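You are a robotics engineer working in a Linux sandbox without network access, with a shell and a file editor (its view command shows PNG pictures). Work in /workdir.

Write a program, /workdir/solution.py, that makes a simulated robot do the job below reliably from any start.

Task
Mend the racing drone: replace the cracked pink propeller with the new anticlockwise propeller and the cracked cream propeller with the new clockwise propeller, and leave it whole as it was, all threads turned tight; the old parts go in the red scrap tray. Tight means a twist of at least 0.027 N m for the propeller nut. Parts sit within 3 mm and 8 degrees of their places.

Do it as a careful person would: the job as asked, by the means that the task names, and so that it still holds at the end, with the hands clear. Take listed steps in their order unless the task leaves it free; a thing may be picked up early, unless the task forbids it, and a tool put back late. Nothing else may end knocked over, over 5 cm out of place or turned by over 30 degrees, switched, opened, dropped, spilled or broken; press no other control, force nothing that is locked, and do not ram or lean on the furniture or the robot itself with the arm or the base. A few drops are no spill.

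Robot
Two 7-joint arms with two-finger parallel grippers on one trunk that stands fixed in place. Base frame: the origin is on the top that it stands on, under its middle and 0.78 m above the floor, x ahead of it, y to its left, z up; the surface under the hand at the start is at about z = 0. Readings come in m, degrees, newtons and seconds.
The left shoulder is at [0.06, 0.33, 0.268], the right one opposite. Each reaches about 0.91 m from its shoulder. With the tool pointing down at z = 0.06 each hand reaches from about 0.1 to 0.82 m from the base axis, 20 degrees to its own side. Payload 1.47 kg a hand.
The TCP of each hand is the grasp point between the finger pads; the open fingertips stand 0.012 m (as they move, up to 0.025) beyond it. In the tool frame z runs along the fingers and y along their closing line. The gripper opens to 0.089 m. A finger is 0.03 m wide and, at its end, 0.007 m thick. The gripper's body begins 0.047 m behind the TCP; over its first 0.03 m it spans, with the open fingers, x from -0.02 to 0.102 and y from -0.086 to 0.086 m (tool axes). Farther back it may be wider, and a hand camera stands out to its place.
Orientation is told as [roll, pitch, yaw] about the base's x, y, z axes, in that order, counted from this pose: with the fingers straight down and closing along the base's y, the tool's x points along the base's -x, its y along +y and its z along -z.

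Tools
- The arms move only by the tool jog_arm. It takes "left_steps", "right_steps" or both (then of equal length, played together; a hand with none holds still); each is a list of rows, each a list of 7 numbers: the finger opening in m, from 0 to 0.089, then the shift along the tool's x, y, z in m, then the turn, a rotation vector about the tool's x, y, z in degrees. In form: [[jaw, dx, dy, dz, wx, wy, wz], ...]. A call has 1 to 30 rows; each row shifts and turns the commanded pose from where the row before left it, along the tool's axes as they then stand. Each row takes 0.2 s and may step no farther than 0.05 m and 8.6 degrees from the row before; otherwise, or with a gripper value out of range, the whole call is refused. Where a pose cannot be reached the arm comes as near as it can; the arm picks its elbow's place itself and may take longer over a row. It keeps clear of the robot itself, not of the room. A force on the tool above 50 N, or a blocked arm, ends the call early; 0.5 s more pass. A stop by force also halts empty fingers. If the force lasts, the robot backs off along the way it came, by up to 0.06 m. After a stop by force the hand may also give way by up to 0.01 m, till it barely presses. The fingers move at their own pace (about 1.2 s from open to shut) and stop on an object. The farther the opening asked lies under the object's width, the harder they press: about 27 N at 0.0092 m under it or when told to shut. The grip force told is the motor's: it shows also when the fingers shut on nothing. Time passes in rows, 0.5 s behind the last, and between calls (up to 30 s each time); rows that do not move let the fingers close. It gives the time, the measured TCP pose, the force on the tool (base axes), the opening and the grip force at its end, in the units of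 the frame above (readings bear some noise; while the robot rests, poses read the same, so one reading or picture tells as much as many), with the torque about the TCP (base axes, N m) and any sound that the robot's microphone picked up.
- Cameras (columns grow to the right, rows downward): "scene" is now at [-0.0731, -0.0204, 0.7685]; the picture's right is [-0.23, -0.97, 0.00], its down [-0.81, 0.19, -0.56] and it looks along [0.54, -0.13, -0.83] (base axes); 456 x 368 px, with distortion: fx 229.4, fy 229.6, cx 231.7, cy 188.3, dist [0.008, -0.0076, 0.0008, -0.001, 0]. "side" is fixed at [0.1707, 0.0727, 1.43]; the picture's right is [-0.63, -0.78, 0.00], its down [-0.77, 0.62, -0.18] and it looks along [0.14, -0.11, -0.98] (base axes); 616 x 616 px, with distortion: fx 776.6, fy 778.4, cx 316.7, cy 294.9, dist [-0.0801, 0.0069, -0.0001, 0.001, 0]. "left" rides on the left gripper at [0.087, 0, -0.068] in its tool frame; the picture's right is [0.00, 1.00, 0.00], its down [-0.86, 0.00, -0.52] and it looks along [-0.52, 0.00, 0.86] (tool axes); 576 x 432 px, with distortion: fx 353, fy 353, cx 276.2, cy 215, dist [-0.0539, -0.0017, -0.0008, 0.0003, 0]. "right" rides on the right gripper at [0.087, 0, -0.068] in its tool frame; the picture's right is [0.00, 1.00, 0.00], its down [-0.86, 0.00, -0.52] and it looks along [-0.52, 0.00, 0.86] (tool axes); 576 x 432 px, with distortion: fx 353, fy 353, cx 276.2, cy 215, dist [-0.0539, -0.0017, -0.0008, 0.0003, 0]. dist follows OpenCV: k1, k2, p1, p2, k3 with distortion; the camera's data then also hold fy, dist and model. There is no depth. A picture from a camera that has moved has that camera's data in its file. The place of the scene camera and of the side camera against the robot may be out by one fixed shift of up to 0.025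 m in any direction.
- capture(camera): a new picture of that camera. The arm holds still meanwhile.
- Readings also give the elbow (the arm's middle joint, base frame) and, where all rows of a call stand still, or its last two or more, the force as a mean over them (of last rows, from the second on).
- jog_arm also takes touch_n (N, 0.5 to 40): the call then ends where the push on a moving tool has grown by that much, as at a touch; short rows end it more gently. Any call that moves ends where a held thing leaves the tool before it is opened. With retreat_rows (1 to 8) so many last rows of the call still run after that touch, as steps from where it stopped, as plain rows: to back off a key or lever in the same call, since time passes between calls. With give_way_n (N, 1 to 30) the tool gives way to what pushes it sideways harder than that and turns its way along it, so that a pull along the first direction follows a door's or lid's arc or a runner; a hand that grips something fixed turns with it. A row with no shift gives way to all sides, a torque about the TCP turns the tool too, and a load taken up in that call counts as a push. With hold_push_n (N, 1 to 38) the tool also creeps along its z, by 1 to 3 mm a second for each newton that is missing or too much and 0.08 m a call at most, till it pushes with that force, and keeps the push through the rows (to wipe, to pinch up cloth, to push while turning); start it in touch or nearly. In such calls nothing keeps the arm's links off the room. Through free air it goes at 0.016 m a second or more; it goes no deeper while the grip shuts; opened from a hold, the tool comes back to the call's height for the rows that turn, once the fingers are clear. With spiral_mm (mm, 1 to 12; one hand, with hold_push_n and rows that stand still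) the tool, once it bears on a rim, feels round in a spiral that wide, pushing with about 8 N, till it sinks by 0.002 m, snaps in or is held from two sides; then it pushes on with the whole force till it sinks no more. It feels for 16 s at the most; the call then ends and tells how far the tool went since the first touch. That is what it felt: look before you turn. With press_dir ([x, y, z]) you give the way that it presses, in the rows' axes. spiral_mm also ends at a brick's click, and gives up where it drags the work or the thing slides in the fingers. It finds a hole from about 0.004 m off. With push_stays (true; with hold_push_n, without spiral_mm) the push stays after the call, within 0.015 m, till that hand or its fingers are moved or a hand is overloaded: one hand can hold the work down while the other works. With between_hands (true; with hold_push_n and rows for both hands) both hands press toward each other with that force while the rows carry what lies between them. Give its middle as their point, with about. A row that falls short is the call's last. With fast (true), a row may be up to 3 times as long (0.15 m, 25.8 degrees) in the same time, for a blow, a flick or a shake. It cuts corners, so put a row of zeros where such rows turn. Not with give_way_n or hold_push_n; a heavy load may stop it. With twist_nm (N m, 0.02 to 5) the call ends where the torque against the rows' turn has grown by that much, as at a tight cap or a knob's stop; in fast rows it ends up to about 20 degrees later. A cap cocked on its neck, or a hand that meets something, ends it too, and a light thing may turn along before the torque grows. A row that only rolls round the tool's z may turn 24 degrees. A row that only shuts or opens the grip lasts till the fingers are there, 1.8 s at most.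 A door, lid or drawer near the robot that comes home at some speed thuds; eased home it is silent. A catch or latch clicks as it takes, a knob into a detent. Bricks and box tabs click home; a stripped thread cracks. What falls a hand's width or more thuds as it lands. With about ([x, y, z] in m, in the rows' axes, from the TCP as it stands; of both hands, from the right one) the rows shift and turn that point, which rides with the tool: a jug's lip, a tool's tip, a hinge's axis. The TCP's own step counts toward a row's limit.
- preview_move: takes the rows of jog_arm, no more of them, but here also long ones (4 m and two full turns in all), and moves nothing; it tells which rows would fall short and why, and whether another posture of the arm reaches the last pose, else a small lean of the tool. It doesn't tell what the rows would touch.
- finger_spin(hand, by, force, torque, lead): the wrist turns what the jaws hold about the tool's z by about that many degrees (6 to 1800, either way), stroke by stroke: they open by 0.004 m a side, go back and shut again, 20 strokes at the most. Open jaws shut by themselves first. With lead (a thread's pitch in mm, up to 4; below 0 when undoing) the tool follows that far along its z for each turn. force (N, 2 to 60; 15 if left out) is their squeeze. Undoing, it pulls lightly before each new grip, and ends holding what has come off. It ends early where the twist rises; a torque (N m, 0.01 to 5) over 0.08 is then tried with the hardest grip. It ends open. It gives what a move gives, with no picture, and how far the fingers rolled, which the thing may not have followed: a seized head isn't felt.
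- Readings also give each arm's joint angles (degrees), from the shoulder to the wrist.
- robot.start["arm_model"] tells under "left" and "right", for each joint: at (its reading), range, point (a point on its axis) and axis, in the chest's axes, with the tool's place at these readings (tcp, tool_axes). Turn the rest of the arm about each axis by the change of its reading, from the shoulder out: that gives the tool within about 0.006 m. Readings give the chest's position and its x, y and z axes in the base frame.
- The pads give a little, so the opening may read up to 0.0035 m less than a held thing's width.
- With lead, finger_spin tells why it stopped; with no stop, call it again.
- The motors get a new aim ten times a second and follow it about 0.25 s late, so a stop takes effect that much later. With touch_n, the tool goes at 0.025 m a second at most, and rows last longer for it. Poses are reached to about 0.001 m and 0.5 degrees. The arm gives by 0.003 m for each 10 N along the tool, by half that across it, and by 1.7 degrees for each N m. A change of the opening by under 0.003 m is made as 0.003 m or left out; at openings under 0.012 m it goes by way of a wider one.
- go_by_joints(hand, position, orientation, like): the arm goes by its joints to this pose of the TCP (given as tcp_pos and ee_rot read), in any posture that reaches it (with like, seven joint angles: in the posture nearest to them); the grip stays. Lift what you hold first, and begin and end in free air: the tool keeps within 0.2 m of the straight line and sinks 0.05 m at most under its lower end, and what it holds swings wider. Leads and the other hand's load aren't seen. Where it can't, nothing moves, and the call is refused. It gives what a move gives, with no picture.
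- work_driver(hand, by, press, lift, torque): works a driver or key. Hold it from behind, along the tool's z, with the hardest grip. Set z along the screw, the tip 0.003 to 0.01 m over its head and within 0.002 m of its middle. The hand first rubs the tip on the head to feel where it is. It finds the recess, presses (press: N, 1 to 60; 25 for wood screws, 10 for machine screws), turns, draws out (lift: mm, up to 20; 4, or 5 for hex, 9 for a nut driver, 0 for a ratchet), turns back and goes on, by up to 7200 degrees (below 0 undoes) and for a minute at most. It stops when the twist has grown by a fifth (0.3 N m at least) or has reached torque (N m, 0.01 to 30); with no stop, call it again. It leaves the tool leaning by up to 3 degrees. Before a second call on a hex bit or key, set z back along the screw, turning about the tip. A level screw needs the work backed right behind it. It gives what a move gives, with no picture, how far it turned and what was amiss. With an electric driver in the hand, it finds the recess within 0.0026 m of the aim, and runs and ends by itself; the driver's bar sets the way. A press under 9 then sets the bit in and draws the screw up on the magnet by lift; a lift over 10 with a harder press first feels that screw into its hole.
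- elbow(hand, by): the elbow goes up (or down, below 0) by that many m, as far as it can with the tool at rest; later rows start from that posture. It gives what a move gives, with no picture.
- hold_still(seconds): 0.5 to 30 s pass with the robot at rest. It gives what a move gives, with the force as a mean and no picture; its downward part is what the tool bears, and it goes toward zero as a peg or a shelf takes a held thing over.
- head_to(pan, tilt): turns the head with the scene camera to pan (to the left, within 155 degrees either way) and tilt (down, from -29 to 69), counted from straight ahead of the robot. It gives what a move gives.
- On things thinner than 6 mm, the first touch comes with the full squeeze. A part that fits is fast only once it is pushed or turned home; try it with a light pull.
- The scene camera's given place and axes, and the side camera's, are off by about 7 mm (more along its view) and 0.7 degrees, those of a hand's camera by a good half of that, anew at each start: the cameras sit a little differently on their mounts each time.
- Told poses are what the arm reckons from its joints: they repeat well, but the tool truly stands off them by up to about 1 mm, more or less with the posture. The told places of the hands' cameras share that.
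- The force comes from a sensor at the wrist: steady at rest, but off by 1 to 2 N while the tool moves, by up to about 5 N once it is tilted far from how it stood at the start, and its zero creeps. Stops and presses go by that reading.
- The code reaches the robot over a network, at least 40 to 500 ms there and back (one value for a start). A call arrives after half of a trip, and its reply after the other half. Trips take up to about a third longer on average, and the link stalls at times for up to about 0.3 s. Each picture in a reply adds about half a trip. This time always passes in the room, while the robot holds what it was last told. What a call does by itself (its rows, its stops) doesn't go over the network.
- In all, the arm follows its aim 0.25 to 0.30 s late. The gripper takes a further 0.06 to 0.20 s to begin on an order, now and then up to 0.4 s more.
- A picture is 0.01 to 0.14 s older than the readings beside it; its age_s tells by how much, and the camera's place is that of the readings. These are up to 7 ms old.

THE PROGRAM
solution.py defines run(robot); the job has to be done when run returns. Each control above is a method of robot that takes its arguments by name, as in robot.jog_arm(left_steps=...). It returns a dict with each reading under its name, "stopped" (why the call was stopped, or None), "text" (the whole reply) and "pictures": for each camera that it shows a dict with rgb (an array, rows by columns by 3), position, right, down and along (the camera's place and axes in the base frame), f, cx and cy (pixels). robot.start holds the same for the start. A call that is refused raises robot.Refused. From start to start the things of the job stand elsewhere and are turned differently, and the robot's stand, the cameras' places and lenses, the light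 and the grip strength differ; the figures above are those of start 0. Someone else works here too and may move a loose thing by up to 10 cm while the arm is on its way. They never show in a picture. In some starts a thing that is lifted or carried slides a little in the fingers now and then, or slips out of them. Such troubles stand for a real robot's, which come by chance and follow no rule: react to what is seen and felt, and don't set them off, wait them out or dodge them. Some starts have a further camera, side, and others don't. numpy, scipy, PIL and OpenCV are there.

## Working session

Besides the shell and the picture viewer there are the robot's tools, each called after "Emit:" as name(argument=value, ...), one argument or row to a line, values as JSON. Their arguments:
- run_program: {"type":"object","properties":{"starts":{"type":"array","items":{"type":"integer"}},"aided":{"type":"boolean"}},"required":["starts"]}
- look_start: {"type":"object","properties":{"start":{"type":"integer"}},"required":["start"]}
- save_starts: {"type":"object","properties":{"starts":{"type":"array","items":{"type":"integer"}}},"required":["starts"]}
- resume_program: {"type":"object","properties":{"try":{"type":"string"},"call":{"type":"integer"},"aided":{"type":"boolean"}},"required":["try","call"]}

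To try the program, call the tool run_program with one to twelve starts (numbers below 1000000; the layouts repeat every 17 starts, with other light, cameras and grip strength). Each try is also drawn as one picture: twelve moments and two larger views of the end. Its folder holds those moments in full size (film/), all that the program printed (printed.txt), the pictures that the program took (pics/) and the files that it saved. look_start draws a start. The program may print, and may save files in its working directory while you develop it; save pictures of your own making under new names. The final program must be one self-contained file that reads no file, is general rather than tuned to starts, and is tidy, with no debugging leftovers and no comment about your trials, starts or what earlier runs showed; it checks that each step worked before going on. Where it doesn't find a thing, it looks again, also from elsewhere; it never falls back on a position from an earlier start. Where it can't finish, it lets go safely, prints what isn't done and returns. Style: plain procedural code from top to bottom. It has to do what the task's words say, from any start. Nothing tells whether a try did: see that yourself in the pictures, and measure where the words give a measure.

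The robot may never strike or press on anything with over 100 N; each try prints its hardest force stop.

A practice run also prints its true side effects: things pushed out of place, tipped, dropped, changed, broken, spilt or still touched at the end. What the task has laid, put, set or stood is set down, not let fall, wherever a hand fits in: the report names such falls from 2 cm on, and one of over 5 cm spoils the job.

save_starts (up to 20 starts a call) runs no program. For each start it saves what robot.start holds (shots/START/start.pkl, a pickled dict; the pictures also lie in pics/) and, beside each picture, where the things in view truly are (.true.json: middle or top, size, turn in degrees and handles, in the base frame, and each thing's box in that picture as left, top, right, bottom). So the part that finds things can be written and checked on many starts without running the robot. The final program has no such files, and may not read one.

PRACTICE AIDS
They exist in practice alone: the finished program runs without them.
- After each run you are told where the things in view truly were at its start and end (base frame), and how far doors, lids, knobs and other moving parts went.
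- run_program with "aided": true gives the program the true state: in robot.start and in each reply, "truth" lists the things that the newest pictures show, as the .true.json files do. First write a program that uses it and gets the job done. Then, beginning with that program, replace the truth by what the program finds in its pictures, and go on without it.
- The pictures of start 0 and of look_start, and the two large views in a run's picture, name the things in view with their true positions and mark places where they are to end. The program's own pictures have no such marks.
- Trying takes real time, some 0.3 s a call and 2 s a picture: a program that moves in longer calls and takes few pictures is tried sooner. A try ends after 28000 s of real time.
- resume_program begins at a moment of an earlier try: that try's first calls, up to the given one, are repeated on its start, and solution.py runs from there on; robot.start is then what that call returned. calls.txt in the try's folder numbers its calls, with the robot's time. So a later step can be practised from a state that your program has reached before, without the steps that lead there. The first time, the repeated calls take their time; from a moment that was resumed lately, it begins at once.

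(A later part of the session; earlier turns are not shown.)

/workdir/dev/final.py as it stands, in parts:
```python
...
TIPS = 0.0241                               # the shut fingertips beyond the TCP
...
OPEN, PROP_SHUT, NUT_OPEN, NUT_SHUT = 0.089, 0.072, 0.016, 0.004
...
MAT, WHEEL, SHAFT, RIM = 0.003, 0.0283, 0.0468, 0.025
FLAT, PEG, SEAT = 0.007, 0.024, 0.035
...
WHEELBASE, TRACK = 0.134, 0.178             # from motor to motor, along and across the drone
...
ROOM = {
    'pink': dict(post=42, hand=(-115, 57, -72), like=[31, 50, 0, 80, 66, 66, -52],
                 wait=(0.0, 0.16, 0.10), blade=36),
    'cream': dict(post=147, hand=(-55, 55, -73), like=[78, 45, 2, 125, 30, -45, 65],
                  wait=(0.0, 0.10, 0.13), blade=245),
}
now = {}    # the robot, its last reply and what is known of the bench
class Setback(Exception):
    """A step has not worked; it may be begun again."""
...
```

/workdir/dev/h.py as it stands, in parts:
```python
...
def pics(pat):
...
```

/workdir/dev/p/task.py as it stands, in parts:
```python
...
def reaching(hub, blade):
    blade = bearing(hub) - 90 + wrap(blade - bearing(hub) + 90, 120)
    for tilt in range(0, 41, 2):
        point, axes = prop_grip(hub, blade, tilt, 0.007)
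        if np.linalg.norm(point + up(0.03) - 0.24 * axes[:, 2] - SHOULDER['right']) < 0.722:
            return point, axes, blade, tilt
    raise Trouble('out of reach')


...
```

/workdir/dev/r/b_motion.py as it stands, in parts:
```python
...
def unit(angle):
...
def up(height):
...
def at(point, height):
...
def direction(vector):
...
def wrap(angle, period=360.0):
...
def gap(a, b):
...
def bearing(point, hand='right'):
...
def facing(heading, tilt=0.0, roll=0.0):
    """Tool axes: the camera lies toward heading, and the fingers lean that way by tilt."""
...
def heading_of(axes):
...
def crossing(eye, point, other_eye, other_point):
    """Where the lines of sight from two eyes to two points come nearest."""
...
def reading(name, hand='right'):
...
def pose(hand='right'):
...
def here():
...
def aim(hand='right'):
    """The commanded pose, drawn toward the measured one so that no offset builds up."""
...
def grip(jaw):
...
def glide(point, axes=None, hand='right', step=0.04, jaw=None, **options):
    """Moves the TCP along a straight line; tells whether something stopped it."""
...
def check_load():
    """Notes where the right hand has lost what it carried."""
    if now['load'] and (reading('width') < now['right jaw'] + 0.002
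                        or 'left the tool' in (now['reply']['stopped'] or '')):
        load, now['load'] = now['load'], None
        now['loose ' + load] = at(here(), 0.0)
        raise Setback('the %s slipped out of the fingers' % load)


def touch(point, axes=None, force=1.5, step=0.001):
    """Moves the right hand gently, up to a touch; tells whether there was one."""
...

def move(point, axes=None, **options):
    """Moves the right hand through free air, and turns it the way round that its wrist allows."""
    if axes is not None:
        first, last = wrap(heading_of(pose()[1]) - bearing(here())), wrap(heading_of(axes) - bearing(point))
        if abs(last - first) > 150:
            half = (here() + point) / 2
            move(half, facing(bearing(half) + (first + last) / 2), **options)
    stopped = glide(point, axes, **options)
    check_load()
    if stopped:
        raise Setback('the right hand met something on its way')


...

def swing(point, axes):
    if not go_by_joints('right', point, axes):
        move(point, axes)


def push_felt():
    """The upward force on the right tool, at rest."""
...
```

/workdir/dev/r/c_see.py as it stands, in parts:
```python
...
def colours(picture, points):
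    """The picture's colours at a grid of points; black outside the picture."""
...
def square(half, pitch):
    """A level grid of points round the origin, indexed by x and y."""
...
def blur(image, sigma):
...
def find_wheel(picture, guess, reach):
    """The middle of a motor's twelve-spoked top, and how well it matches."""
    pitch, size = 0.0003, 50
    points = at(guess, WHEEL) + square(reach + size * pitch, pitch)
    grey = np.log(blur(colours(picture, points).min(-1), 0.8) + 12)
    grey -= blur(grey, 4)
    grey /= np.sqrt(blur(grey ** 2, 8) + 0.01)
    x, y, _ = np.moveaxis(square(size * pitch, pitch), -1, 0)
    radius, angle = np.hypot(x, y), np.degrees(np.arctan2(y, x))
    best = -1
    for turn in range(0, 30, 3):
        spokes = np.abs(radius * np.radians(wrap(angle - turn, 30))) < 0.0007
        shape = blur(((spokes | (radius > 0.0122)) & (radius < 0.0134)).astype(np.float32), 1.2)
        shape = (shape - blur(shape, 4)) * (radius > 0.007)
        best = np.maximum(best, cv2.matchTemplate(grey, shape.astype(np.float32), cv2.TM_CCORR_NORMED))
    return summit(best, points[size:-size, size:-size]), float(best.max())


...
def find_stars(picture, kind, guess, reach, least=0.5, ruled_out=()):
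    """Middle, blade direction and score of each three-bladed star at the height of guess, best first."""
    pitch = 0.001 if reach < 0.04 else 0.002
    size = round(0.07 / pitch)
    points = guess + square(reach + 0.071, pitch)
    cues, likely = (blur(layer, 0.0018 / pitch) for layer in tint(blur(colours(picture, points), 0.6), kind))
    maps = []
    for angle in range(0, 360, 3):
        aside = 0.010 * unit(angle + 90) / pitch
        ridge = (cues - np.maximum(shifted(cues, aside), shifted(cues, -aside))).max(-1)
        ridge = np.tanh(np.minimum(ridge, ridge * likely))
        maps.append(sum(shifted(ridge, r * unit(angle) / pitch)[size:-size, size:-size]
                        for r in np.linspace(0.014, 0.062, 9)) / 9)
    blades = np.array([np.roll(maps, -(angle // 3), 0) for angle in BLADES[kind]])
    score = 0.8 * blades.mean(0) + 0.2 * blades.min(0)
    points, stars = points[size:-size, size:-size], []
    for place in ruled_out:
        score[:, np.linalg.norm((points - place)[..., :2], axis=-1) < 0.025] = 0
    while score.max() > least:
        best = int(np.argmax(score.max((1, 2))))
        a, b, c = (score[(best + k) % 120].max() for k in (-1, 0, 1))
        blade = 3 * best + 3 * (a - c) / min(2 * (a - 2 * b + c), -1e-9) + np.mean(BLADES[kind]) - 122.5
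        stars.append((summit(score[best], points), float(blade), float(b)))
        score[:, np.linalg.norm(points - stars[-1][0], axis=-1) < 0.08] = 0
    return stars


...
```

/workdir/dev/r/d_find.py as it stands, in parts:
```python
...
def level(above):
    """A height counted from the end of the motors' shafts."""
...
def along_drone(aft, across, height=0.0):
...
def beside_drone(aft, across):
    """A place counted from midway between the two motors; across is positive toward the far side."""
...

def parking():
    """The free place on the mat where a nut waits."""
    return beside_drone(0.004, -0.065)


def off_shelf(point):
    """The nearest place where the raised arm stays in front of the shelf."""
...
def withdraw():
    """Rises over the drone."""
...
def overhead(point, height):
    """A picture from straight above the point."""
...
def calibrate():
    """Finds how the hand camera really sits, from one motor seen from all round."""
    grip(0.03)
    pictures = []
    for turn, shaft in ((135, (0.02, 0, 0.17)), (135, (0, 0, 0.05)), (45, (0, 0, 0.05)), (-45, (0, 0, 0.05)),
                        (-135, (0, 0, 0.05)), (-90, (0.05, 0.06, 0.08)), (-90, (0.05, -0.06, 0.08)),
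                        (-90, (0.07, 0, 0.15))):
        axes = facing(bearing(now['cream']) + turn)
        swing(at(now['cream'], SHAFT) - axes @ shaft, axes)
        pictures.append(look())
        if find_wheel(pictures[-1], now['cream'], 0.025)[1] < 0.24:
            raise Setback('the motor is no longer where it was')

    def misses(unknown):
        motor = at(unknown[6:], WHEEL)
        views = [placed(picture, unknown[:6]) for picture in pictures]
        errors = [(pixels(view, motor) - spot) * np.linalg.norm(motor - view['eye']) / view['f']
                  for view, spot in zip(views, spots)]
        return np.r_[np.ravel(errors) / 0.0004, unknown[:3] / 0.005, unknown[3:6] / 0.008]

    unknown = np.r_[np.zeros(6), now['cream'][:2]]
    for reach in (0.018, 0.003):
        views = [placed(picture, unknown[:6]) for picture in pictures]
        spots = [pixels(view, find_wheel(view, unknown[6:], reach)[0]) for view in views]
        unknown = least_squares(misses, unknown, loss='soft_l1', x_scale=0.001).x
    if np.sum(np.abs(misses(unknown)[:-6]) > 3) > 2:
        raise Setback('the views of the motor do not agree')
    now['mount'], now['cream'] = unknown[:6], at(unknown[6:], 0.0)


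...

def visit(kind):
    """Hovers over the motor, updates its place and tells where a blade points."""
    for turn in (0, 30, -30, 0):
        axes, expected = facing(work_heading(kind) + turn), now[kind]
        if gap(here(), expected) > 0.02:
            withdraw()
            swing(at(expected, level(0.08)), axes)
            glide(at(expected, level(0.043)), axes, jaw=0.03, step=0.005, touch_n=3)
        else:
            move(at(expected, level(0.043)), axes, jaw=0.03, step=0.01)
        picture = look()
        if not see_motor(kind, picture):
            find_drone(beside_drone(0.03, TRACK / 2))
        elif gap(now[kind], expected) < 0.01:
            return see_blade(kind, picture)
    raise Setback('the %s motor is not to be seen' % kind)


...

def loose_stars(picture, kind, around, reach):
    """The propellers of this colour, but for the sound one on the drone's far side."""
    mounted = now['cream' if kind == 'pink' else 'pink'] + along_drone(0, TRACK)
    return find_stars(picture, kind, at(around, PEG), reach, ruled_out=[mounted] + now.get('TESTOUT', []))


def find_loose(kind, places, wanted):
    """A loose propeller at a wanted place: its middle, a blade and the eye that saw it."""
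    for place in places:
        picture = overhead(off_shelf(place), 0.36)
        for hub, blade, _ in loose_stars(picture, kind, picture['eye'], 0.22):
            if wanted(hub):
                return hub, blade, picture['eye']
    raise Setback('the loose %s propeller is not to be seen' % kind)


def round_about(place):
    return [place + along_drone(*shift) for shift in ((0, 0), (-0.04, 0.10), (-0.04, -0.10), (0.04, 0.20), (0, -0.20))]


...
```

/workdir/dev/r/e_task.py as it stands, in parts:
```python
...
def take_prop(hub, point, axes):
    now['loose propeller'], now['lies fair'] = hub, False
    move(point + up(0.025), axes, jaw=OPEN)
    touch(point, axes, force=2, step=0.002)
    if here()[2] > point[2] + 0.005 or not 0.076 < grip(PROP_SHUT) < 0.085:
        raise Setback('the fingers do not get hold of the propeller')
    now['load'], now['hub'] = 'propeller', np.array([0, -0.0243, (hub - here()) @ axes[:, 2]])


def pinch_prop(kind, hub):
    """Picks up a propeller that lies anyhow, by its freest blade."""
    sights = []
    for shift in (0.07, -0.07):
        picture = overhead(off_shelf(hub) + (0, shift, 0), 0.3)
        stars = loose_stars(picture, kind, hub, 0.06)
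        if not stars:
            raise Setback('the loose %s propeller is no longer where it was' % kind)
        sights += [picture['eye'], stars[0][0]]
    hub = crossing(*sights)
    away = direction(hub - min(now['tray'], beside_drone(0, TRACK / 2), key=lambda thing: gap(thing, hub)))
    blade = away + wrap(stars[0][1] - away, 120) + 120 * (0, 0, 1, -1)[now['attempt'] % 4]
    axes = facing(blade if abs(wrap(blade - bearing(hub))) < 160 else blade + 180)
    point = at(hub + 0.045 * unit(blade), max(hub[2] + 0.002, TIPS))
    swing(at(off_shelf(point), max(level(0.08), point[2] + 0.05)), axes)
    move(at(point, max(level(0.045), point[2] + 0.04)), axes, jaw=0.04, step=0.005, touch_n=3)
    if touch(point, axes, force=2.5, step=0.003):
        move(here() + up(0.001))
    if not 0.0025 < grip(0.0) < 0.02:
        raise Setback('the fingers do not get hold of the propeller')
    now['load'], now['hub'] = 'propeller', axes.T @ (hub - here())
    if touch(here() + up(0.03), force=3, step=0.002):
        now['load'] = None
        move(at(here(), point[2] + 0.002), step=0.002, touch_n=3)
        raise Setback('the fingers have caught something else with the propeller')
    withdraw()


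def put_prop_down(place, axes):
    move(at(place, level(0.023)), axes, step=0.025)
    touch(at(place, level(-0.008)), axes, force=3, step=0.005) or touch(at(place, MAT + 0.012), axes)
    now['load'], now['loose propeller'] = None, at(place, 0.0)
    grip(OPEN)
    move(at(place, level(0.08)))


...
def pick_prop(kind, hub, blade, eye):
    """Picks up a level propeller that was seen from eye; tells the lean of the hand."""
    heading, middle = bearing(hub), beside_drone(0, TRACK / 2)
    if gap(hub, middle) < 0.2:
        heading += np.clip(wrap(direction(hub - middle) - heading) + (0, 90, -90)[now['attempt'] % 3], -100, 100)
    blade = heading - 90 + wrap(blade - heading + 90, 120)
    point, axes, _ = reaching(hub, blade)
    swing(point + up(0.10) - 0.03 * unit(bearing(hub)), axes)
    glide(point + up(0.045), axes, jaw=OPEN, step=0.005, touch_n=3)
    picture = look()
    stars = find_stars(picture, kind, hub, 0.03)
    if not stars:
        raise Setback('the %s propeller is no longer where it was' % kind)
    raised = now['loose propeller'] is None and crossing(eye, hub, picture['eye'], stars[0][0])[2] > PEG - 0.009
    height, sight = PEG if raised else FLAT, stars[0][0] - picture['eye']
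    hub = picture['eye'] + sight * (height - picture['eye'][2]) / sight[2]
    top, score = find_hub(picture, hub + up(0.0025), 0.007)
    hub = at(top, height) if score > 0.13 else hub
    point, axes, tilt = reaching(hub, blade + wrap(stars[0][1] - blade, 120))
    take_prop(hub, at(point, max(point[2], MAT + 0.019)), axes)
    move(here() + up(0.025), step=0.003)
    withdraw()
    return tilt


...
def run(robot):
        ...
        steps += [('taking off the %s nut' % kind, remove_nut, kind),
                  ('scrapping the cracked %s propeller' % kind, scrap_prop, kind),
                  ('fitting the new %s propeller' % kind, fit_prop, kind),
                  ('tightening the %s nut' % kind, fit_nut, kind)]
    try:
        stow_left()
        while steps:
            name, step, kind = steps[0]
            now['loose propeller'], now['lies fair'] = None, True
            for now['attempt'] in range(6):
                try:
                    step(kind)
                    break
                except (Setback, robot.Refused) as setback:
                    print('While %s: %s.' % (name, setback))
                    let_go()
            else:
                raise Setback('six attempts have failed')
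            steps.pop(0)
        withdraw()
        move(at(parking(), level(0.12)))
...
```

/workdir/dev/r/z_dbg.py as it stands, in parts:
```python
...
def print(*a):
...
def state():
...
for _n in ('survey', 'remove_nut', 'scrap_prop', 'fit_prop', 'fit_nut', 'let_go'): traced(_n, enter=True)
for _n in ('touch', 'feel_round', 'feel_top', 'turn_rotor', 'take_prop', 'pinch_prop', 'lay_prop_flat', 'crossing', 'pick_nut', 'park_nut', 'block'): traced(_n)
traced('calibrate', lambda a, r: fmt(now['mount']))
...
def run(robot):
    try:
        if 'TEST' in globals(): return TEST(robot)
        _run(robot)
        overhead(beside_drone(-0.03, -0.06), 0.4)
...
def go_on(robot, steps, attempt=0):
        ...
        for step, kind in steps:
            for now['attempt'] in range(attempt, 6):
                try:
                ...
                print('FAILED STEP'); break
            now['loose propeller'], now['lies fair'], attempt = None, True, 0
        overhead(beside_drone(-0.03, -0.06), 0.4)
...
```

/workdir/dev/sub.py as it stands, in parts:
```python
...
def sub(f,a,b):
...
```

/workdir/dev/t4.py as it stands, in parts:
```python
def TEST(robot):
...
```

```bash
cd /workdir; for s in 119 120 126 127 132 134; do echo == $s; cut -c1-150 runs/046_start$s/log.txt | grep -A5 "LAID" | sed -e 's/ t[0-9]* c/ c/' -e "s/'racing drone[^']*'//" -e 's/ T-*0.0[0-9]//' | grep -v "^--\|let_go\|crossing" | head -24; done; cat > /tmp/v.py <<'E'
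exec(open('/workdir/dev/h.py').read())
for p in pics('046_start*/*_pinch_prop'):
    n=p['now']; kind='pink' if np.allclose(n['TESTOUT'][0],n['pink'],atol=0.02) else 'cream'
    w='anticlockwise' if kind=='pink' else 'clockwise'
    ts=[t for t in p['truth'] if t['name'].startswith(w) and 'centre' in t and abs(t['centre'][2]-0.035)+abs(t.get('tilt',0))>0.004 and abs(t['centre'][2]-0.037)>0.004]
    if not ts: continue
    c=np.array(ts[0]['centre']); s=find_stars(p,kind,at(c,PEG),0.045,0.2,[n[kind]+0.178*unit(n['aft']+90),n[kind]])
    print(p['name'][9:16],kind[0],ts[0]['tilt'],[(round(x[2],2),round(gap(x[0],c)*1000)) for x in s],end='; ')
E
python /tmp/v.py
```

```text
== 119
  LAID ['[0.473, -0.37, 0.008] y-135.0 t3']
   find_hub ([0.4605, -0.3728, 0.0095], 0.1871) guess [0.46, -0.3727, 0.0095] ['clockwise prop [0.473, -0.37, 0.008] y-135.0 t3']
   touch False c149 [0.4711, -0.3944, 0.0223] h26 w0.0887 F[0.0, -0.3, -0.4]
   take_prop  c150 [0.4711, -0.3943, 0.0228] h26 w0.0780 F[0.0, -0.4, -0.2]
  PICKED ['[0.472, -0.371, 0.113] y-132.0 t6']
DROP cream 1 [-0.0631, -0.0563, 0.0678]
  LAID ['[0.47, -0.378, 0.008] y-138.0 t3']
   find_hub ([0.4577, -0.3801, 0.0095], 0.1978) guess [0.4569, -0.3807, 0.0095] ['clockwise prop [0.47, -0.378, 0.008] y-138.0 t3']
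   touch False c227 [0.4671, -0.4034, 0.0225] h22 w0.0887 F[0.3, 0.1, 0.1]
   take_prop  c228 [0.4672, -0.4036, 0.0229] h22 w0.0780 F[-0.4, 0.0, 2.7]
  PICKED ['[0.47, -0.378, 0.111] y-135.0 t1']
   touch False c235 [0.2979, -0.506, 0.0393] h0 w0.0780 F[0.1, -0.5, -0.2]
== 120
  LAID ['[0.464, -0.146, 0.04] y-102.0 t1', '[0.478, -0.472, 0.008] y-133.0 t3']
   find_hub ([0.4671, -0.4739, 0.0095], 0.3033) guess [0.4666, -0.4738, 0.0095] ['clockwise prop [0.478, -0.472, 0.008] y-133.0 t3']
   touch False c149 [0.4779, -0.4966, 0.0224] h28 w0.0889 F[-0.5, 0.1, 0.0]
   take_prop  c150 [0.4778, -0.4967, 0.0231] h28 w0.0784 F[-0.4, -0.1, 0.6]
  PICKED ['[0.464, -0.146, 0.04] y-102.0 t1', '[0.474, -0.472, 0.112] y-132.0 t3']
DROP cream 1 [0.0554, 0.3437, 0.1268]
  LAID ['[0.464, -0.146, 0.04] y-102.0 t1', '[0.476, -0.472, 0.008] y-133.0 t3']
   find_hub ([0.4648, -0.4733, 0.0095], 0.237) guess [0.4643, -0.4737, 0.0095] ['clockwise prop [0.476, -0.472, 0.008] y-133.0 t3']
   touch False c233 [0.4759, -0.4955, 0.0227] h27 w0.0885 F[-0.3, 0.0, 0.0]
   take_prop  c234 [0.4763, -0.4958, 0.0236] h27 w0.0780 F[-0.5, -0.1, 2.6]
  PICKED ['[0.464, -0.146, 0.04] y-102.0 t1', '[0.474, -0.471, 0.111] y-133.0 t1']
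    !! c239 [0.3857, -0.5498, 0.1268] h13 w0.0722 F[-0.3, -0.1, -0.2] jog_arm stopped in row 4 (right hand): the held thing left the tool;
== 126
  LAID ['[0.477, -0.435, 0.008] y146.0 t3', '[0.331, -0.159, 0.035] y-70.0 t2']
   find_hub ([0.4854, -0.4285, 0.0095], 0.2271) guess [0.4895, -0.4305, 0.0095] ['anticlockwise  [0.477, -0.435, 0.008] y146.0 t3']
   touch True c207 [0.4743, -0.4508, 0.0318] h-27 w0.0886 F[-0.6, 0.0, 1.3]
While the fingers do not get hold of the propeller
GAVE UP
== 127
  LAID ['[0.431, -0.315, 0.008] y-65.0 t0']
   find_hub ([0.4183, -0.3145, 0.0095], 0.2051) guess [0.4174, -0.3155, 0.0095] ['anticlockwise  [0.431, -0.315, 0.008] y-65.0 t0']
   touch True c82 [0.4198, -0.3394, 0.0242] h3 w0.0888 F[-0.1, 0.0, 0.4]
While the fingers do not get hold of the propeller
   find_loose ([0.4153, -0.3047, 0.024], 36, [0.4184, -0.3142, 0.3607]) ['anticlockwise  [0.428, -0.304, 0.008] y-62.0 t1']
== 132
  LAID ['[0.47, -0.369, 0.009] y128.0 t177']
   find_hub ([0.4544, -0.3672, 0.0095], 0.2114) guess [0.4568, -0.3657, 0.0095] ['clockwise prop [0.47, -0.369, 0.009] y128.0 t177']
   touch False c148 [0.4633, -0.3907, 0.0225] h21 w0.0887 F[-0.2, -0.1, 0.1]
While the fingers do not get hold of the propeller
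   find_loose ([0.4566, -0.3694, 0.024], 53.13, [0.4531, -0.3702, 0.3608]) ['clockwise prop [0.47, -0.37, 0.009] y130.0 t178']
== 134
119/016 p 11 [(0.85, 11)]; 119/017 p 11 [(0.79, 14)]; 119/019 p 7 [(0.49, 14)]; 119/021 p 7 [(0.49, 16)]; 119/023 p 7 [(0.48, 15)]; 119/028 c 11 [(0.95, 12)]; 119/029 c 11 [(0.91, 16)]; 119/031 c 10 [(0.66, 12)]; 119/032 c 10 [(0.9, 18)]; 119/034 c 11 [(0.6, 11)]; 119/035 c 11 [(0.88, 19)]; 119/041 c 32 [(0.8, 18)]; 119/042 c 32 [(0.81, 10)]; 119/044 c 33 [(0.5, 16)]; 119/046 c 33 [(0.51, 16)]; 119/047 c 33 [(0.74, 11)]; 119/049 c 1 [(0.88, 13)]; 119/050 c 1 [(0.89, 11)]; 120/016 p 22 [(0.7, 13)]; 120/017 p 22 [(0.51, 16)]; 120/019 p 25 [(0.52, 12)]; 120/020 p 25 [(0.49, 16)]; 120/022 p 3 [(0.4, 11)]; 120/023 p 3 [(0.5, 15)]; 120/025 p 0 [(0.47, 10)]; 120/026 p 0 [(0.6, 15)]; 120/031 c 28 [(0.59, 13)]; 120/032 c 28 [(0.68, 12)]; 120/038 c 0 [(0.95, 11)]; 120/039 c 0 [(0.95, 15)]; 120/041 c 0 [(0.63, 12)]; 120/042 c 0 [(0.94, 16)]; 120/044 c 0 [(0.63, 9)]; 120/045 c 0 [(0.95, 17)]; 120/047 c 0 [(0.69, 8)]; 120/048 c 0 [(0.93, 17)]; 122/016 c 0 [(0.92, 15)]; 122/017 c 0 [(0.69, 22)]; 122/019 c 0 [(0.7, 10)]; 122/020 c 0 [(0.91, 16)]; 122/022 c 0 [(0.63, 10)]; 122/023 c 0 [(0.91, 16)]; 122/025 c 0 [(0.57, 10)]; 122/026 c 0 [(0.91, 16)]; 122/031 p 15 [(0.84, 11)]; 122/032 p 15 [(0.7, 10)]; 122/034 p 15 [(0.43, 10)]; 122/035 p 15 [(0.42, 6)]; 122/037 p 15 [(0.42, 11)]; 122/038 p 15 [(0.42, 5)]; 122/040 p 15 [(0.42, 12)]; 122/041 p 15 [(0.4, 4)]; 123/016 p 21 [(0.89, 12)]; 123/017 p 21 [(0.87, 10)]; 123/019 p 21 [(0.82, 17)]; 123/020 p 21 [(0.87, 10)]; 123/022 p 23 [(0.82, 17)]; 123/023 p 23 [(0.85, 9)]; 123/025 p 18 [(0.8, 18)]; 123/026 p 18 [(0.87, 10)]; 124/016 c 4 [(0.74, 11)]; 124/017 c 4 [(0.77, 14)]; 124/019 c 4 [(0.73, 11)]; 124/020 c 4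 [(0.78, 16)]; 124/022 c 4 [(0.76, 11)]; 124/023 c 4 [(0.79, 14)]; 124/025 c 4 [(0.74, 11)]; 124/026 c 4 [(0.79, 15)]; 124/031 p 8 [(0.86, 11)]; 124/032 p 8 [(0.89, 14)]; 124/034 p 7 [(0.47, 12)]; 124/036 p 7 [(0.47, 13)]; 124/038 p 7 [(0.47, 14)]; 126/018 c 18 [(0.95, 15)]; 126/019 c 18 [(0.97, 16)]; 126/021 c 15 [(0.61, 12)]; 126/022 c 15 [(0.92, 14)]; 126/024 c 5 [(0.64, 10)]; 126/025 c 5 [(0.9, 15)]; 126/027 c 5 [(0.62, 10)]; 126/028 c 5 [(0.78, 15)]; 126/033 p 15 [(0.58, 13)]; 126/034 p 15 [(0.71, 9)]; 126/037 p 17 [(0.64, 11)]; 126/038 p 17 [(0.85, 10)]; 126/040 p 16 [(0.74, 12)]; 126/041 p 16 [(0.85, 10)]; 126/043 p 15 [(0.7, 11)]; 126/044 p 15 [(0.7, 10)]; 127/017 p 27 [(0.53, 17)]; 127/018 p 27 [(0.82, 12)]; 127/023 p 1 [(0.79, 13)]; 127/024 p 1 [(0.79, 14)]; 127/026 p 0 [(0.66, 13)]; 127/027 p 0 [(0.78, 14)]; 127/029 p 1 [(0.68, 14)]; 127/030 p 1 [(0.79, 13)]; 127/035 c 32 [(0.78, 12)]; 127/036 c 32 [(0.89, 11)]; 127/038 c 32 [(0.77, 4)]; 127/039 c 32 [(0.86, 11)]; 127/041 c 30 [(0.55, 3)]; 127/042 c 30 [(0.87, 10)]; 127/044 c 25 []; 127/045 c 25 [(0.69, 7)]; 132/016 p 49 []; 132/017 p 49 []; 132/019 p 48 []; 132/020 p 48 []; 132/022 p 46 []; 132/023 p 46 []; 132/025 p 47 []; 132/026 p 47 []; 132/031 c 172 [(0.9, 16)]; 132/032 c 172 [(0.88, 10)]; 132/037 c 178 [(0.8, 14)]; 132/038 c 178 [(0.81, 14)]; 132/040 c 178 [(0.78, 13)]; 132/041 c 178 [(0.73, 14)]; 132/043 c 178 [(0.8, 14)]; 132/044 c 178 [(0.77, 14)]; 134/016 p 2 [(0.65, 11)]; 134/017 p 2 [(0.7, 7)]; 134/019 p 2 [(0.65, 11)]; 134/020 p 2 [(0.69, 7)]; 134/022 p 2 [(0.65, 11)]; 134/023 p 2 [(0.7, 7)]; 134/025 p 2 [(0.64, 11)]; 134/026 p 2 [(0.69, 7)]; 134/031 c 0 [(0.9, 8)]; 134/032 c 0 [(0.9, 16)]; 134/034 c 16 [(0.7, 10)]; 134/035 c 16 [(0.91, 13)]; 134/037 c 14 [(0.78, 10)]; 134/038 c 14 [(0.91, 13)];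 134/040 c 0 [(0.9, 8)]; 134/041 c 0 [(0.93, 15)]; 
```

```bash
cd /workdir; cat > /tmp/e.py <<'E'
exec(open('dev/sub.py').read())
sub(B, """    if now['load'] and (reading('width') < now['right jaw'] + 0.002
""", """    if now['load'] and (reading('width') < 1.025 * now['right jaw'] + 0.0005
""")
sub(B, '''def move(point, axes=None, **options):
    """Moves the right hand through free air, and turns it the way round that its wrist allows."""
    if axes is not None:
        first, last = wrap(heading_of(pose()[1]) - bearing(here())), wrap(heading_of(axes) - bearing(point))
        if abs(last - first) > 150:
            half = (here() + point) / 2
            move(half, facing(bearing(half) + (first + last) / 2), **options)
''', '''def wrist_turn(point, axes):
    return wrap(heading_of(axes) - bearing(point))


def halfway(point, axes):
    """The pose midway to this one, turned the way round that the right wrist allows."""
    half = (here() + point) / 2
    return half, facing(bearing(half) + (wrist_turn(*pose()) + wrist_turn(point, axes)) / 2)


def move(point, axes=None, **options):
    """Moves the right hand through free air."""
    if axes is not None and abs(wrist_turn(point, axes) - wrist_turn(*pose())) > 150:
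        move(*halfway(point, axes), **options)
''')
sub(B, '''def swing(point, axes):
''', '''def swing(point, axes):
    """Moves the empty right hand by its joints, in legs too short to arc out to the shelf."""
    if gap(here(), point) > 0.3:
        swing(*halfway(point, axes))
''')
sub(C, """    grey = np.log(blur(colours(picture, points).min(-1), 0.8) + 12)
    grey -= blur(grey, 4)
    grey /= np.sqrt(blur(grey ** 2, 8) + 0.01)
    x, y, _ = np.moveaxis(square(size * pitch, pitch), -1, 0)
    radius, angle = np.hypot(x, y), np.degrees(np.arctan2(y, x))
""", """    grey = np.log(blur(colours(picture, points).min(-1), 1) + 12)
    grey -= blur(grey, 4)
    grey /= np.sqrt(blur(grey ** 2, 8) + 0.03)
    x, y, _ = np.moveaxis(square(size * pitch, pitch), -1, 0)
    radius, angle = np.hypot(x, y), np.degrees(np.arctan2(y, x))
    view = picture['eye'] - at(guess, WHEEL)
    shows = np.min([np.hypot(x + height * view[0] / view[2], y + height * view[1] / view[2])
                    for height in (0.0, 0.005, 0.01)], 0) > 0.007      # past the hub and the nut
""")
sub(C, """(radius < 0.0134)).astype(np.float32), 1.2)
        shape = (shape - blur(shape, 4)) * (radius > 0.007)""", """(radius < 0.0134)).astype(np.float32), 1.5)
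        shape = (shape - blur(shape, 4)) * shows""")
sub(D, """0.025)[1] < 0.24:""", """0.025)[1] < 0.22:""")
sub(D, '''def loose_stars(picture, kind, around, reach):
    """The propellers of this colour, but for the sound one on the drone's far side."""
    mounted = now['cream' if kind == 'pink' else 'pink'] + along_drone(0, TRACK)
    return find_stars(picture, kind, at(around, PEG), reach, ruled_out=[mounted] + now.get('TESTOUT', []))
''', '''def loose_stars(picture, kind, around, reach, least):
    """The propellers of this colour, but for those on the other motors."""
    mounted = [now[other] + along_drone(0, across) for other in ROOM for across in (0, TRACK)
               if other != kind or across]
    return find_stars(picture, kind, at(around, PEG), reach, least, mounted)
''')
sub(D, """picture['eye'], 0.22):""", """picture['eye'], 0.22, 0.5):""")
sub(D, '''def round_about(place):''', '''def see_dropped(kind, hub):
    """The middle of a propeller at any height, and the directions of its blades, the freest first."""
    sights = []
    for turn in (110, -110, 180, 60, -60):
        picture = overhead(off_shelf(hub) + 0.065 * unit(bearing(hub) + turn), 0.3)
        stars = loose_stars(picture, kind, hub, 0.06, 0.4)
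        sights += [picture['eye'], stars[0][0]] if stars else []
        if len(sights) == 4:
            break
    else:
        raise Setback('the loose %s propeller is no longer where it was' % kind)
    hub = crossing(*sights)

    def clutter(blade):
        spot = hub + 0.045 * unit(blade)
        seen = np.vstack([colours(picture, spot + side * unit(blade + 90) + square(0.008, 0.002))
                          for side in (-0.02, 0.02)])
        return np.mean(seen[..., 0] > np.maximum(0.7 * seen[..., 2], 90)) + 15 * max(0.2 - off_drone(spot), 0)

    return hub, sorted(stars[0][1] + np.array([0, 120, 240]), key=clutter)


def round_about(place):''')
sub(D, '''def parking():''', '''def off_drone(point):
    """How far the point lies from the drone's middle."""
    return gap(point, beside_drone(0, TRACK / 2))


def parking():''')
s=open(E).read(); i=s.index('def pinch_prop'); j=s.index('def put_prop_down')
s=s[:i]+'''def pinch_prop(kind, hub):
    """Picks up a propeller that lies anyhow, by a blade; it may then hang on edge."""
    hub, blades = see_dropped(kind, hub)
    blade, now['misses'] = blades[(0, 1, 0, 2)[now['misses'] % 4]], now['misses'] + 1
    axes = facing(blade if abs(wrap(blade - bearing(hub))) < 160 else blade + 180)
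    point = at(hub + 0.045 * unit(blade), max(hub[2] - 0.02, 0) + TIPS - 0.001)
    swing(at(off_shelf(point), max(level(0.08), point[2] + 0.05)), axes)
    move(at(point, max(level(0.045), point[2] + 0.04)), axes, jaw=0.028, step=0.005, touch_n=4)
    free = push_felt()
    if touch(point, axes, force=3, step=0.003):
        move(here() + up(0.001))
    if not 0.0005 < grip(0.0) < 0.017:
        raise Setback('the fingers do not get hold of the propeller')
    now['load'], now['hub'], low = 'propeller', axes.T @ (hub - here()), here()[2]
    move(here() + up(0.008), step=0.002)
    if off_drone(hub) < 0.22 and off_drone(point) > off_drone(hub):
        touch(here() + 0.04 * unit(blade) + up(0.005), force=5, step=0.003)
    while here()[2] < low + 0.045:
        move(here() + up(0.012), step=0.003)
        if push_felt() < free - 2:
            now['load'] = None
            glide(at(here(), low + 0.008), step=0.003, touch_n=3)
            raise Setback('the fingers have caught something else with the propeller')
    withdraw()
    move(at(off_shelf(here()), level(0.125)), step=0.02)
    now['misses'] = 0


'''+s[j:]
open(E,'w').write(s)
sub(E, """    touch(point, axes, force=2, step=0.002)
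    if here()[2] > point[2] + 0.005 or""", """    if touch(point, axes, force=2, step=0.002):
        touch(point, axes, force=3)
    if here()[2] > point[2] + 0.005 or""")
sub(E, """        pinch_prop(kind, hub)
        move(at(now['tray'], max(here()[2], level(0.08))), facing(0), step=0.025)
    for _ in range(4):
        move(at(now['tray'], level(0.023)), facing(0), step=0.025)
""", """        pinch_prop(kind, hub)
    height = here()[2]
    for _ in range(4):
        move(at(now['tray'], height), facing(0), step=0.025)
""")
sub(E, """    heading, middle = bearing(hub), beside_drone(0, TRACK / 2)
    if gap(hub, middle) < 0.2:
        heading += np.clip(wrap(direction(hub - middle) - heading) + (0, 90, -90)[now['attempt'] % 3], -100, 100)
    blade = heading - 90 + wrap(blade - heading + 90, 120)
""", """    blade = bearing(hub) - 90 + wrap(blade - bearing(hub) + 90, 120)
""")
sub(E, """            now['loose propeller'], now['lies fair'] = None, True
            for now['attempt'] in range(6):""", """            now['loose propeller'], now['lies fair'], now['misses'] = None, True, 0
            for now['attempt'] in range(9):""")
sub(E, "'six attempts have failed'", "'nine attempts have failed'")
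sub(Z, "'crossing', ", "'crossing', 'see_dropped', ")
sub(Z, "range(attempt, 6)", "range(attempt, 9)")
sub(Z, "now['lies fair'], attempt = None, True, 0", "now['lies fair'], now['misses'], attempt = None, True, 0, 0")
E
python /tmp/e.py; cat dev/build.sh dev/sub.py; grep -n "find_stars(picture, kind, hub, 0.03)" -B8 -A12 dev/r/e_task.py | head -5
```

```text
#!/bin/bash
cd /workdir; cat dev/r/[a-e]_*.py > dev/final.py; cat dev/final.py "$@" > solution.py; python -c "import ast;ast.parse(open('/workdir/solution.py').read())" && wc -l dev/final.py
D='/workdir/dev/r/d_find.py'; E='/workdir/dev/r/e_task.py'; A='/workdir/dev/r/a_head.py'; B='/workdir/dev/r/b_motion.py'; C='/workdir/dev/r/c_see.py'; Z='/workdir/dev/r/z_dbg.py'
def sub(f,a,b):
    s=open(f).read(); assert s.count(a)==1,(a,s.count(a)); open(f,'w').write(s.replace(a,b))
298-
299-def pick_prop(kind, hub, blade, eye):
300-    """Picks up a level propeller that was seen from eye; tells the lean of the hand."""
301-    blade = bearing(hub) - 90 + wrap(blade - bearing(hub) + 90, 120)
302-    point, axes, _ = reaching(hub, blade)
```

```bash
cd /workdir; cat > /tmp/e.py <<'E'
exec(open('dev/sub.py').read())
sub(C, "axis=-1) < 0.025] = 0", "axis=-1) < 0.04] = 0")
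sub(E, """        visit(kind)
        now['shaft'] =""", """        visit(kind)
        now['aft'] = direction(now['pink'] - now['cream'])
        now['shaft'] =""")
sub(Z, "        if 'TEST' in globals(): return TEST(robot)\n", "        if 'SETUP' in globals(): SETUP(robot)\n        if 'TEST' in globals(): return TEST(robot)\n")
E
python /tmp/e.py
cat > dev/t6.py <<'E'
CHANCE={'remove_nut':0.25,'scrap_prop':0.3,'fit_prop':0.4,'fit_nut':0.25}
LENGTH={'remove_nut':0.11,'scrap_prop':0.42,'fit_prop':0.8,'fit_nut':0.13}
def SETUP(robot):
    global glide
    rng=np.random.default_rng(int(abs(np.array(robot.start['right_tcp_pos'])).sum()*1e4)+SEED)
    plan={'left':None,'step':None}
    for name in CHANCE:
        def make(name,fn):
            def stepped(kind):
                if now['attempt']==0:
                    plan['left']=rng.uniform(0.01,LENGTH[name]) if rng.random()<CHANCE[name] else None
                return fn(kind)
            return stepped
        globals()[name]=make(name,globals()[name])
    _glide=glide
    def glide(point, axes=None, hand='right', step=0.04, jaw=None, **options):
        if hand=='right' and now['load'] and plan['left'] is not None:
            origin,start=aim(); d=np.linalg.norm(point-origin)
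            if d>plan['left'] and step>0.0015:
                u=plan['left']/d; plan['left']=None
                turn=Rotation.from_matrix(start.T@(start if axes is None else axes)).as_rotvec()
                _glide(origin+u*(point-origin),start@Rotation.from_rotvec(u*turn).as_matrix(),hand,step,jaw,**options)
                j=now['right jaw']; print('DROP',now['load'],state()); grip(min(OPEN,j+0.02)); grip(j)
                return True
            plan['left']=max(plan['left']-d,0.0005)
        return _glide(point,axes,hand,step,jaw,**options)
SEED=0
E
dev/build.sh dev/r/z_dbg.py dev/t6.py; python -c "
import sys; sys.path.insert(0,'.'); import solution"
```

```text
1139 dev/final.py
```

Emit:
run_program(
  starts=[16,9,121,125,129,123,127,119,120,122,124,134],
  aided=true,
)

```text
start 16: the program ran to its end; ended at 533 s after 313 calls; force stops 0; side effects: none; picture: runs/047_start16/film.png
truly, at the start (base frame, m): clockwise propeller middle [0.411, -0.2, 0.035], turned -90.0 degrees; anticlockwise propeller middle [0.451, 0.123, 0.024], turned -70.0 degrees; anticlockwise propeller middle [0.282, -0.196, 0.035], turned -90.0 degrees; clockwise propeller middle [0.491, -0.001, 0.024], turned -70.0 degrees; propeller nut middle [0.422, -0.206, 0.041], turned -90.0 degrees; propeller nut middle [0.423, -0.384, 0.041], turned -90.0 degrees; propeller nut middle [0.286, -0.208, 0.041], turned -90.0 degrees; propeller nut middle [0.289, -0.387, 0.041], turned -90.0 degrees; cracked pink propeller middle [0.433, -0.388, 0.035], turned -90.0 degrees; cracked cream propeller middle [0.296, -0.378, 0.035], turned -90.0 degrees; red scrap tray top [0.245, -0.655, 0.004], turned -90.0 degrees; coiled cable middle [0.638, -0.544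, 0.467], turned -4.0 degrees; propeller stand middle [0.451, 0.052, 0.015], turned -70.0 degrees; spare nut middle [0.313, 0.062, 0.006], turned -67.0 degrees; spare nut middle [0.334, 0.077, 0.006], turned -43.0 degrees; rear right motor middle [0.422, -0.206, 0.022], turned to -0.0 degrees (shut 0.0, open 360.0)
truly, at the end (base frame, m): clockwise propeller middle [0.411, -0.201, 0.035], turned -90.0 degrees; anticlockwise propeller middle [0.341, -0.301, 0.049], turned 7.0 degrees; anticlockwise propeller middle [0.282, -0.197, 0.035], turned -90.0 degrees; clockwise propeller middle [0.492, -0.002, 0.024], turned -70.0 degrees; propeller nut middle [0.421, -0.207, 0.041], turned -90.0 degrees; propeller nut middle [0.36, -0.451, 0.007], turned -27.0 degrees; propeller nut middle [0.285, -0.209, 0.041], turned -90.0 degrees; propeller nut middle [0.288, -0.388, 0.041], turned -90.0 degrees; cracked pink propeller middle [0.242, -0.641, 0.008], turned 171.0 degrees; cracked cream propeller middle [0.295, -0.379, 0.035], turned -90.0 degrees; red scrap tray top [0.245, -0.655, 0.004], turned -90.0 degrees; front left motor middle [0.288, -0.388, 0.022], turned to 0.0 degrees (shut 0.0, open 360.0); spare motor middle [0.312, 0.447, 0.02], turned -35.0 degrees; flight battery middle [0.367, 0.55, 0.019], turned -90.0 degrees; spare arm middle [0.239, 0.395, 0.005], turned -90.0 degrees; spare motor middle [0.305, 0.403, 0.02], turned -110.0 degrees
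truly, parts that move: rear right motor turns from 0 (shut) to 360 (open) degrees: -0 at the start, -0 to -0 on the way, 0 at the end; battery connector turns from 0 (shut) to 82 (open) degrees: 67.1 at the start, 67.1 to 67.1 on the way, 67.1 at the end; front right motor turns from 0 (shut) to 360 (open) degrees: -0 at the start, -0 to -0 on the way, 0 at the end; front left motor turns from 0 (shut) to 360 (open) degrees: -0 at the start, -0 to -0 on the way, 0 at the end; rear left motor turns from 0 (shut) to 360 (open) degrees: -0 at the start, -25.9 to 30 on the way, 30 at the end; second screw box lid turns from 0 (shut) to 150 (open) degrees: -0 at the start, -0 to -0 on the way, -0 at the end; third screw box lid turns from 0 (shut) to 150 (open) degrees: -0 at the start, -0 to -0 on the way, -0 at the end; first screw box lid turns from 0 (shut) to 150 (open) degrees: -0 at the start, -0 to -0 on the way, -0 at the end

start 9: the program ran to its end; ended at 2473 s after 1221 calls; force stops 0; side effects: none; picture: runs/047_start9/film.png
truly, at the start (base frame, m): clockwise propeller middle [0.461, -0.1, 0.035], turned -90.0 degrees; anticlockwise propeller middle [0.553, 0.236, 0.024], turned -87.0 degrees; anticlockwise propeller middle [0.332, -0.096, 0.035], turned -90.0 degrees; clockwise propeller middle [0.557, 0.105, 0.024], turned -87.0 degrees; propeller nut middle [0.472, -0.106, 0.041], turned -90.0 degrees; propeller nut middle [0.473, -0.284, 0.041], turned -90.0 degrees; propeller nut middle [0.336, -0.108, 0.041], turned -90.0 degrees; propeller nut middle [0.339, -0.287, 0.041], turned -90.0 degrees; cracked pink propeller middle [0.483, -0.288, 0.035], turned -90.0 degrees; cracked cream propeller middle [0.346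, -0.278, 0.035], turned -90.0 degrees; red scrap tray top [0.295, -0.555, 0.004], turned -90.0 degrees; battery connector middle [0.415, -0.16, 0.055], turned to 67.1 degrees (shut 0.0, open 82.0); front right motor middle [0.336, -0.108, 0.022], turned to -0.0 degrees (shut 0.0, open 360.0); rear right motor middle [0.472, -0.106, 0.022], turned to -0.0 degrees (shut 0.0, open 360.0); coiled cable middle [0.688, -0.444, 0.467], turned -4.0 degrees; racing drone middle [0.403, -0.197, 0.047], turned -90.0 degrees
truly, at the end (base frame, m): clockwise propeller middle [0.453, -0.091, 0.035], turned -81.0 degrees; anticlockwise propeller middle [0.502, -0.266, 0.035], turned -35.0 degrees; anticlockwise propeller middle [0.325, -0.107, 0.035], turned -81.0 degrees; clockwise propeller middle [0.369, -0.287, 0.035], turned -98.0 degrees; propeller nut middle [0.465, -0.096, 0.041], turned -81.0 degrees; propeller nut middle [0.493, -0.272, 0.041], turned -10.0 degrees; propeller nut middle [0.331, -0.119, 0.041], turned -81.0 degrees; propeller nut middle [0.375, -0.307, 0.007], turned 26.0 degrees; cracked pink propeller middle [0.292, -0.539, 0.008], turned 171.0 degrees; cracked cream propeller middle [0.297, -0.519, 0.015], turned -42.0 degrees; red scrap tray top [0.295, -0.555, 0.004], turned -90.0 degrees; spare arm middle [0.289, 0.495, 0.005], turned -90.0 degrees; spare arm middle [0.317, 0.495, 0.005], turned -90.0 degrees; front left motor middle [0.361, -0.295, 0.022], turned to 91.2 degrees (shut 0.0, open 360.0); spare parts tray middle [0.327, 0.495, 0.009], turned -90.0 degrees; spare motor middle [0.362, 0.547, 0.02], turned -35.0 degrees
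truly, parts that move: battery connector turns from 0 (shut) to 82 (open) degrees: 67.1 at the start, 67.1 to 67.1 on the way, 67.1 at the end; front right motor turns from 0 (shut) to 360 (open) degrees: -0 at the start, -0 to -0 on the way, -0 at the end; rear right motor turns from 0 (shut) to 360 (open) degrees: -0 at the start, -0 to -0 on the way, -0 at the end; front left motor turns from 0 (shut) to 360 (open) degrees: -0 at the start, -14.4 to 91.9 on the way, 91.2 at the end; rear left motor turns from 0 (shut) to 360 (open) degrees: -0 at the start, -26.9 to 90.8 on the way, 44.7 at the end; second screw box lid turns from 0 (shut) to 150 (open) degrees: -0 at the start, -0 to -0 on the way, -0 at the end; third screw box lid turns from 0 (shut) to 150 (open) degrees: -0 at the start, -0 to -0 on the way, -0 at the end; first screw box lid turns from 0 (shut) to 150 (open) degrees: -0 at the start, -0 to -0 on the way, -0 at the end

start 121: the program ran to its end; ended at 651 s after 390 calls; force stops 0; side effects: none; picture: runs/047_start121/film.png
truly, at the start (base frame, m): clockwise propeller middle [0.461, -0.05, 0.035], turned -90.0 degrees; anticlockwise propeller middle [0.51, 0.273, 0.024], turned -68.0 degrees; anticlockwise propeller middle [0.332, -0.046, 0.035], turned -90.0 degrees; clockwise propeller middle [0.556, 0.151, 0.024], turned -68.0 degrees; propeller nut middle [0.472, -0.056, 0.041], turned -90.0 degrees; propeller nut middle [0.473, -0.234, 0.041], turned -90.0 degrees; propeller nut middle [0.336, -0.058, 0.041], turned -90.0 degrees; propeller nut middle [0.339, -0.237, 0.041], turned -90.0 degrees; cracked pink propeller middle [0.483, -0.238, 0.035], turned -90.0 degrees; cracked cream propeller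 middle [0.346, -0.228, 0.035], turned -90.0 degrees; red scrap tray top [0.295, -0.505, 0.004], turned -90.0 degrees; soldering iron cord middle [0.485, -0.627, 0.037]; red scrap tray middle [0.295, -0.505, 0.013], turned -90.0 degrees; soldering iron middle [0.663, -0.542, 0.113], turned -91.0 degrees; drinking glass middle [0.605, -0.438, 0.052], turned -90.0 degrees; tip sponge middle [0.618, -0.55, 0.041], turned -90.0 degrees
truly, at the end (base frame, m): clockwise propeller middle [0.461, -0.05, 0.035], turned -89.0 degrees; anticlockwise propeller middle [0.496, -0.386, 0.009], turned -15.0 degrees; anticlockwise propeller middle [0.337, -0.047, 0.035], turned -111.0 degrees; clockwise propeller middle [0.556, 0.15, 0.024], turned -68.0 degrees; propeller nut middle [0.472, -0.056, 0.041], turned -89.0 degrees; propeller nut middle [0.412, -0.302, 0.007], turned 0.0 degrees; propeller nut middle [0.336, -0.06, 0.041], turned -111.0 degrees; propeller nut middle [0.341, -0.239, 0.041], turned -89.0 degrees; cracked pink propeller middle [0.292, -0.491, 0.008], turned 173.0 degrees; cracked cream propeller middle [0.348, -0.23, 0.035], turned -89.0 degrees; red scrap tray top [0.295, -0.505, 0.004], turned -90.0 degrees; spare arm middle [0.289, 0.545, 0.005], turned -90.0 degrees; spare arm middle [0.317, 0.545, 0.005], turned -90.0 degrees; spare parts tray middle [0.327, 0.545, 0.009], turned -90.0 degrees; front left motor middle [0.341, -0.239, 0.022], turned to 0.0 degrees (shut 0.0, open 360.0); spare motor middle [0.355, 0.553, 0.02], turned -110.0 degrees
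truly, parts that move: front left motor turns from 0 (shut) to 360 (open) degrees: -0 at the start, -0 to -0 on the way, 0 at the end; rear left motor turns from 0 (shut) to 360 (open) degrees: -0 at the start, -6.9 to 30.9 on the way, 30.6 at the end; battery connector turns from 0 (shut) to 82 (open) degrees: 67.1 at the start, 67.1 to 67.1 on the way, 67.1 at the end; front right motor turns from 0 (shut) to 360 (open) degrees: -0 at the start, -1.4 to -0 on the way, -1.4 at the end; rear right motor turns from 0 (shut) to 360 (open) degrees: 0 at the start, 0 to 0 on the way, -0 at the end; second screw box lid turns from 0 (shut) to 150 (open) degrees: -0 at the start, -0 to -0 on the way, -0 at the end; third screw box lid turns from 0 (shut) to 150 (open) degrees: -0 at the start, -0 to -0 on the way, -0 at the end; first screw box lid turns from 0 (shut) to 150 (open) degrees: -0 at the start, -0 to -0 on the way, -0 at the end

start 125: the program ran to its end; ended at 1397 s after 702 calls; force stops 0; side effects: none; picture: runs/047_start125/film.png
truly, at the start (base frame, m): clockwise propeller middle [0.461, -0.15, 0.035], turned -90.0 degrees; anticlockwise propeller middle [0.5, 0.169, 0.024], turned -90.0 degrees; anticlockwise propeller middle [0.332, -0.146, 0.035], turned -90.0 degrees; clockwise propeller middle [0.498, 0.038, 0.024], turned -90.0 degrees; propeller nut middle [0.472, -0.156, 0.041], turned -90.0 degrees; propeller nut middle [0.473, -0.334, 0.041], turned -90.0 degrees; propeller nut middle [0.336, -0.158, 0.041], turned -90.0 degrees; propeller nut middle [0.339, -0.337, 0.041], turned -90.0 degrees; cracked pink propeller middle [0.483, -0.338, 0.035], turned -90.0 degrees; cracked cream propeller middle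 [0.346, -0.328, 0.035], turned -90.0 degrees; red scrap tray top [0.295, -0.605, 0.004], turned -90.0 degrees; coiled cable middle [0.688, -0.494, 0.467], turned -4.0 degrees; soldering iron middle [0.663, -0.642, 0.113], turned -91.0 degrees; drinking glass middle [0.605, -0.538, 0.052], turned -90.0 degrees; masking tape middle [0.728, -0.659, 0.473], turned -106.0 degrees; rear left motor middle [0.473, -0.334, 0.022], turned to -0.0 degrees (shut 0.0, open 360.0)
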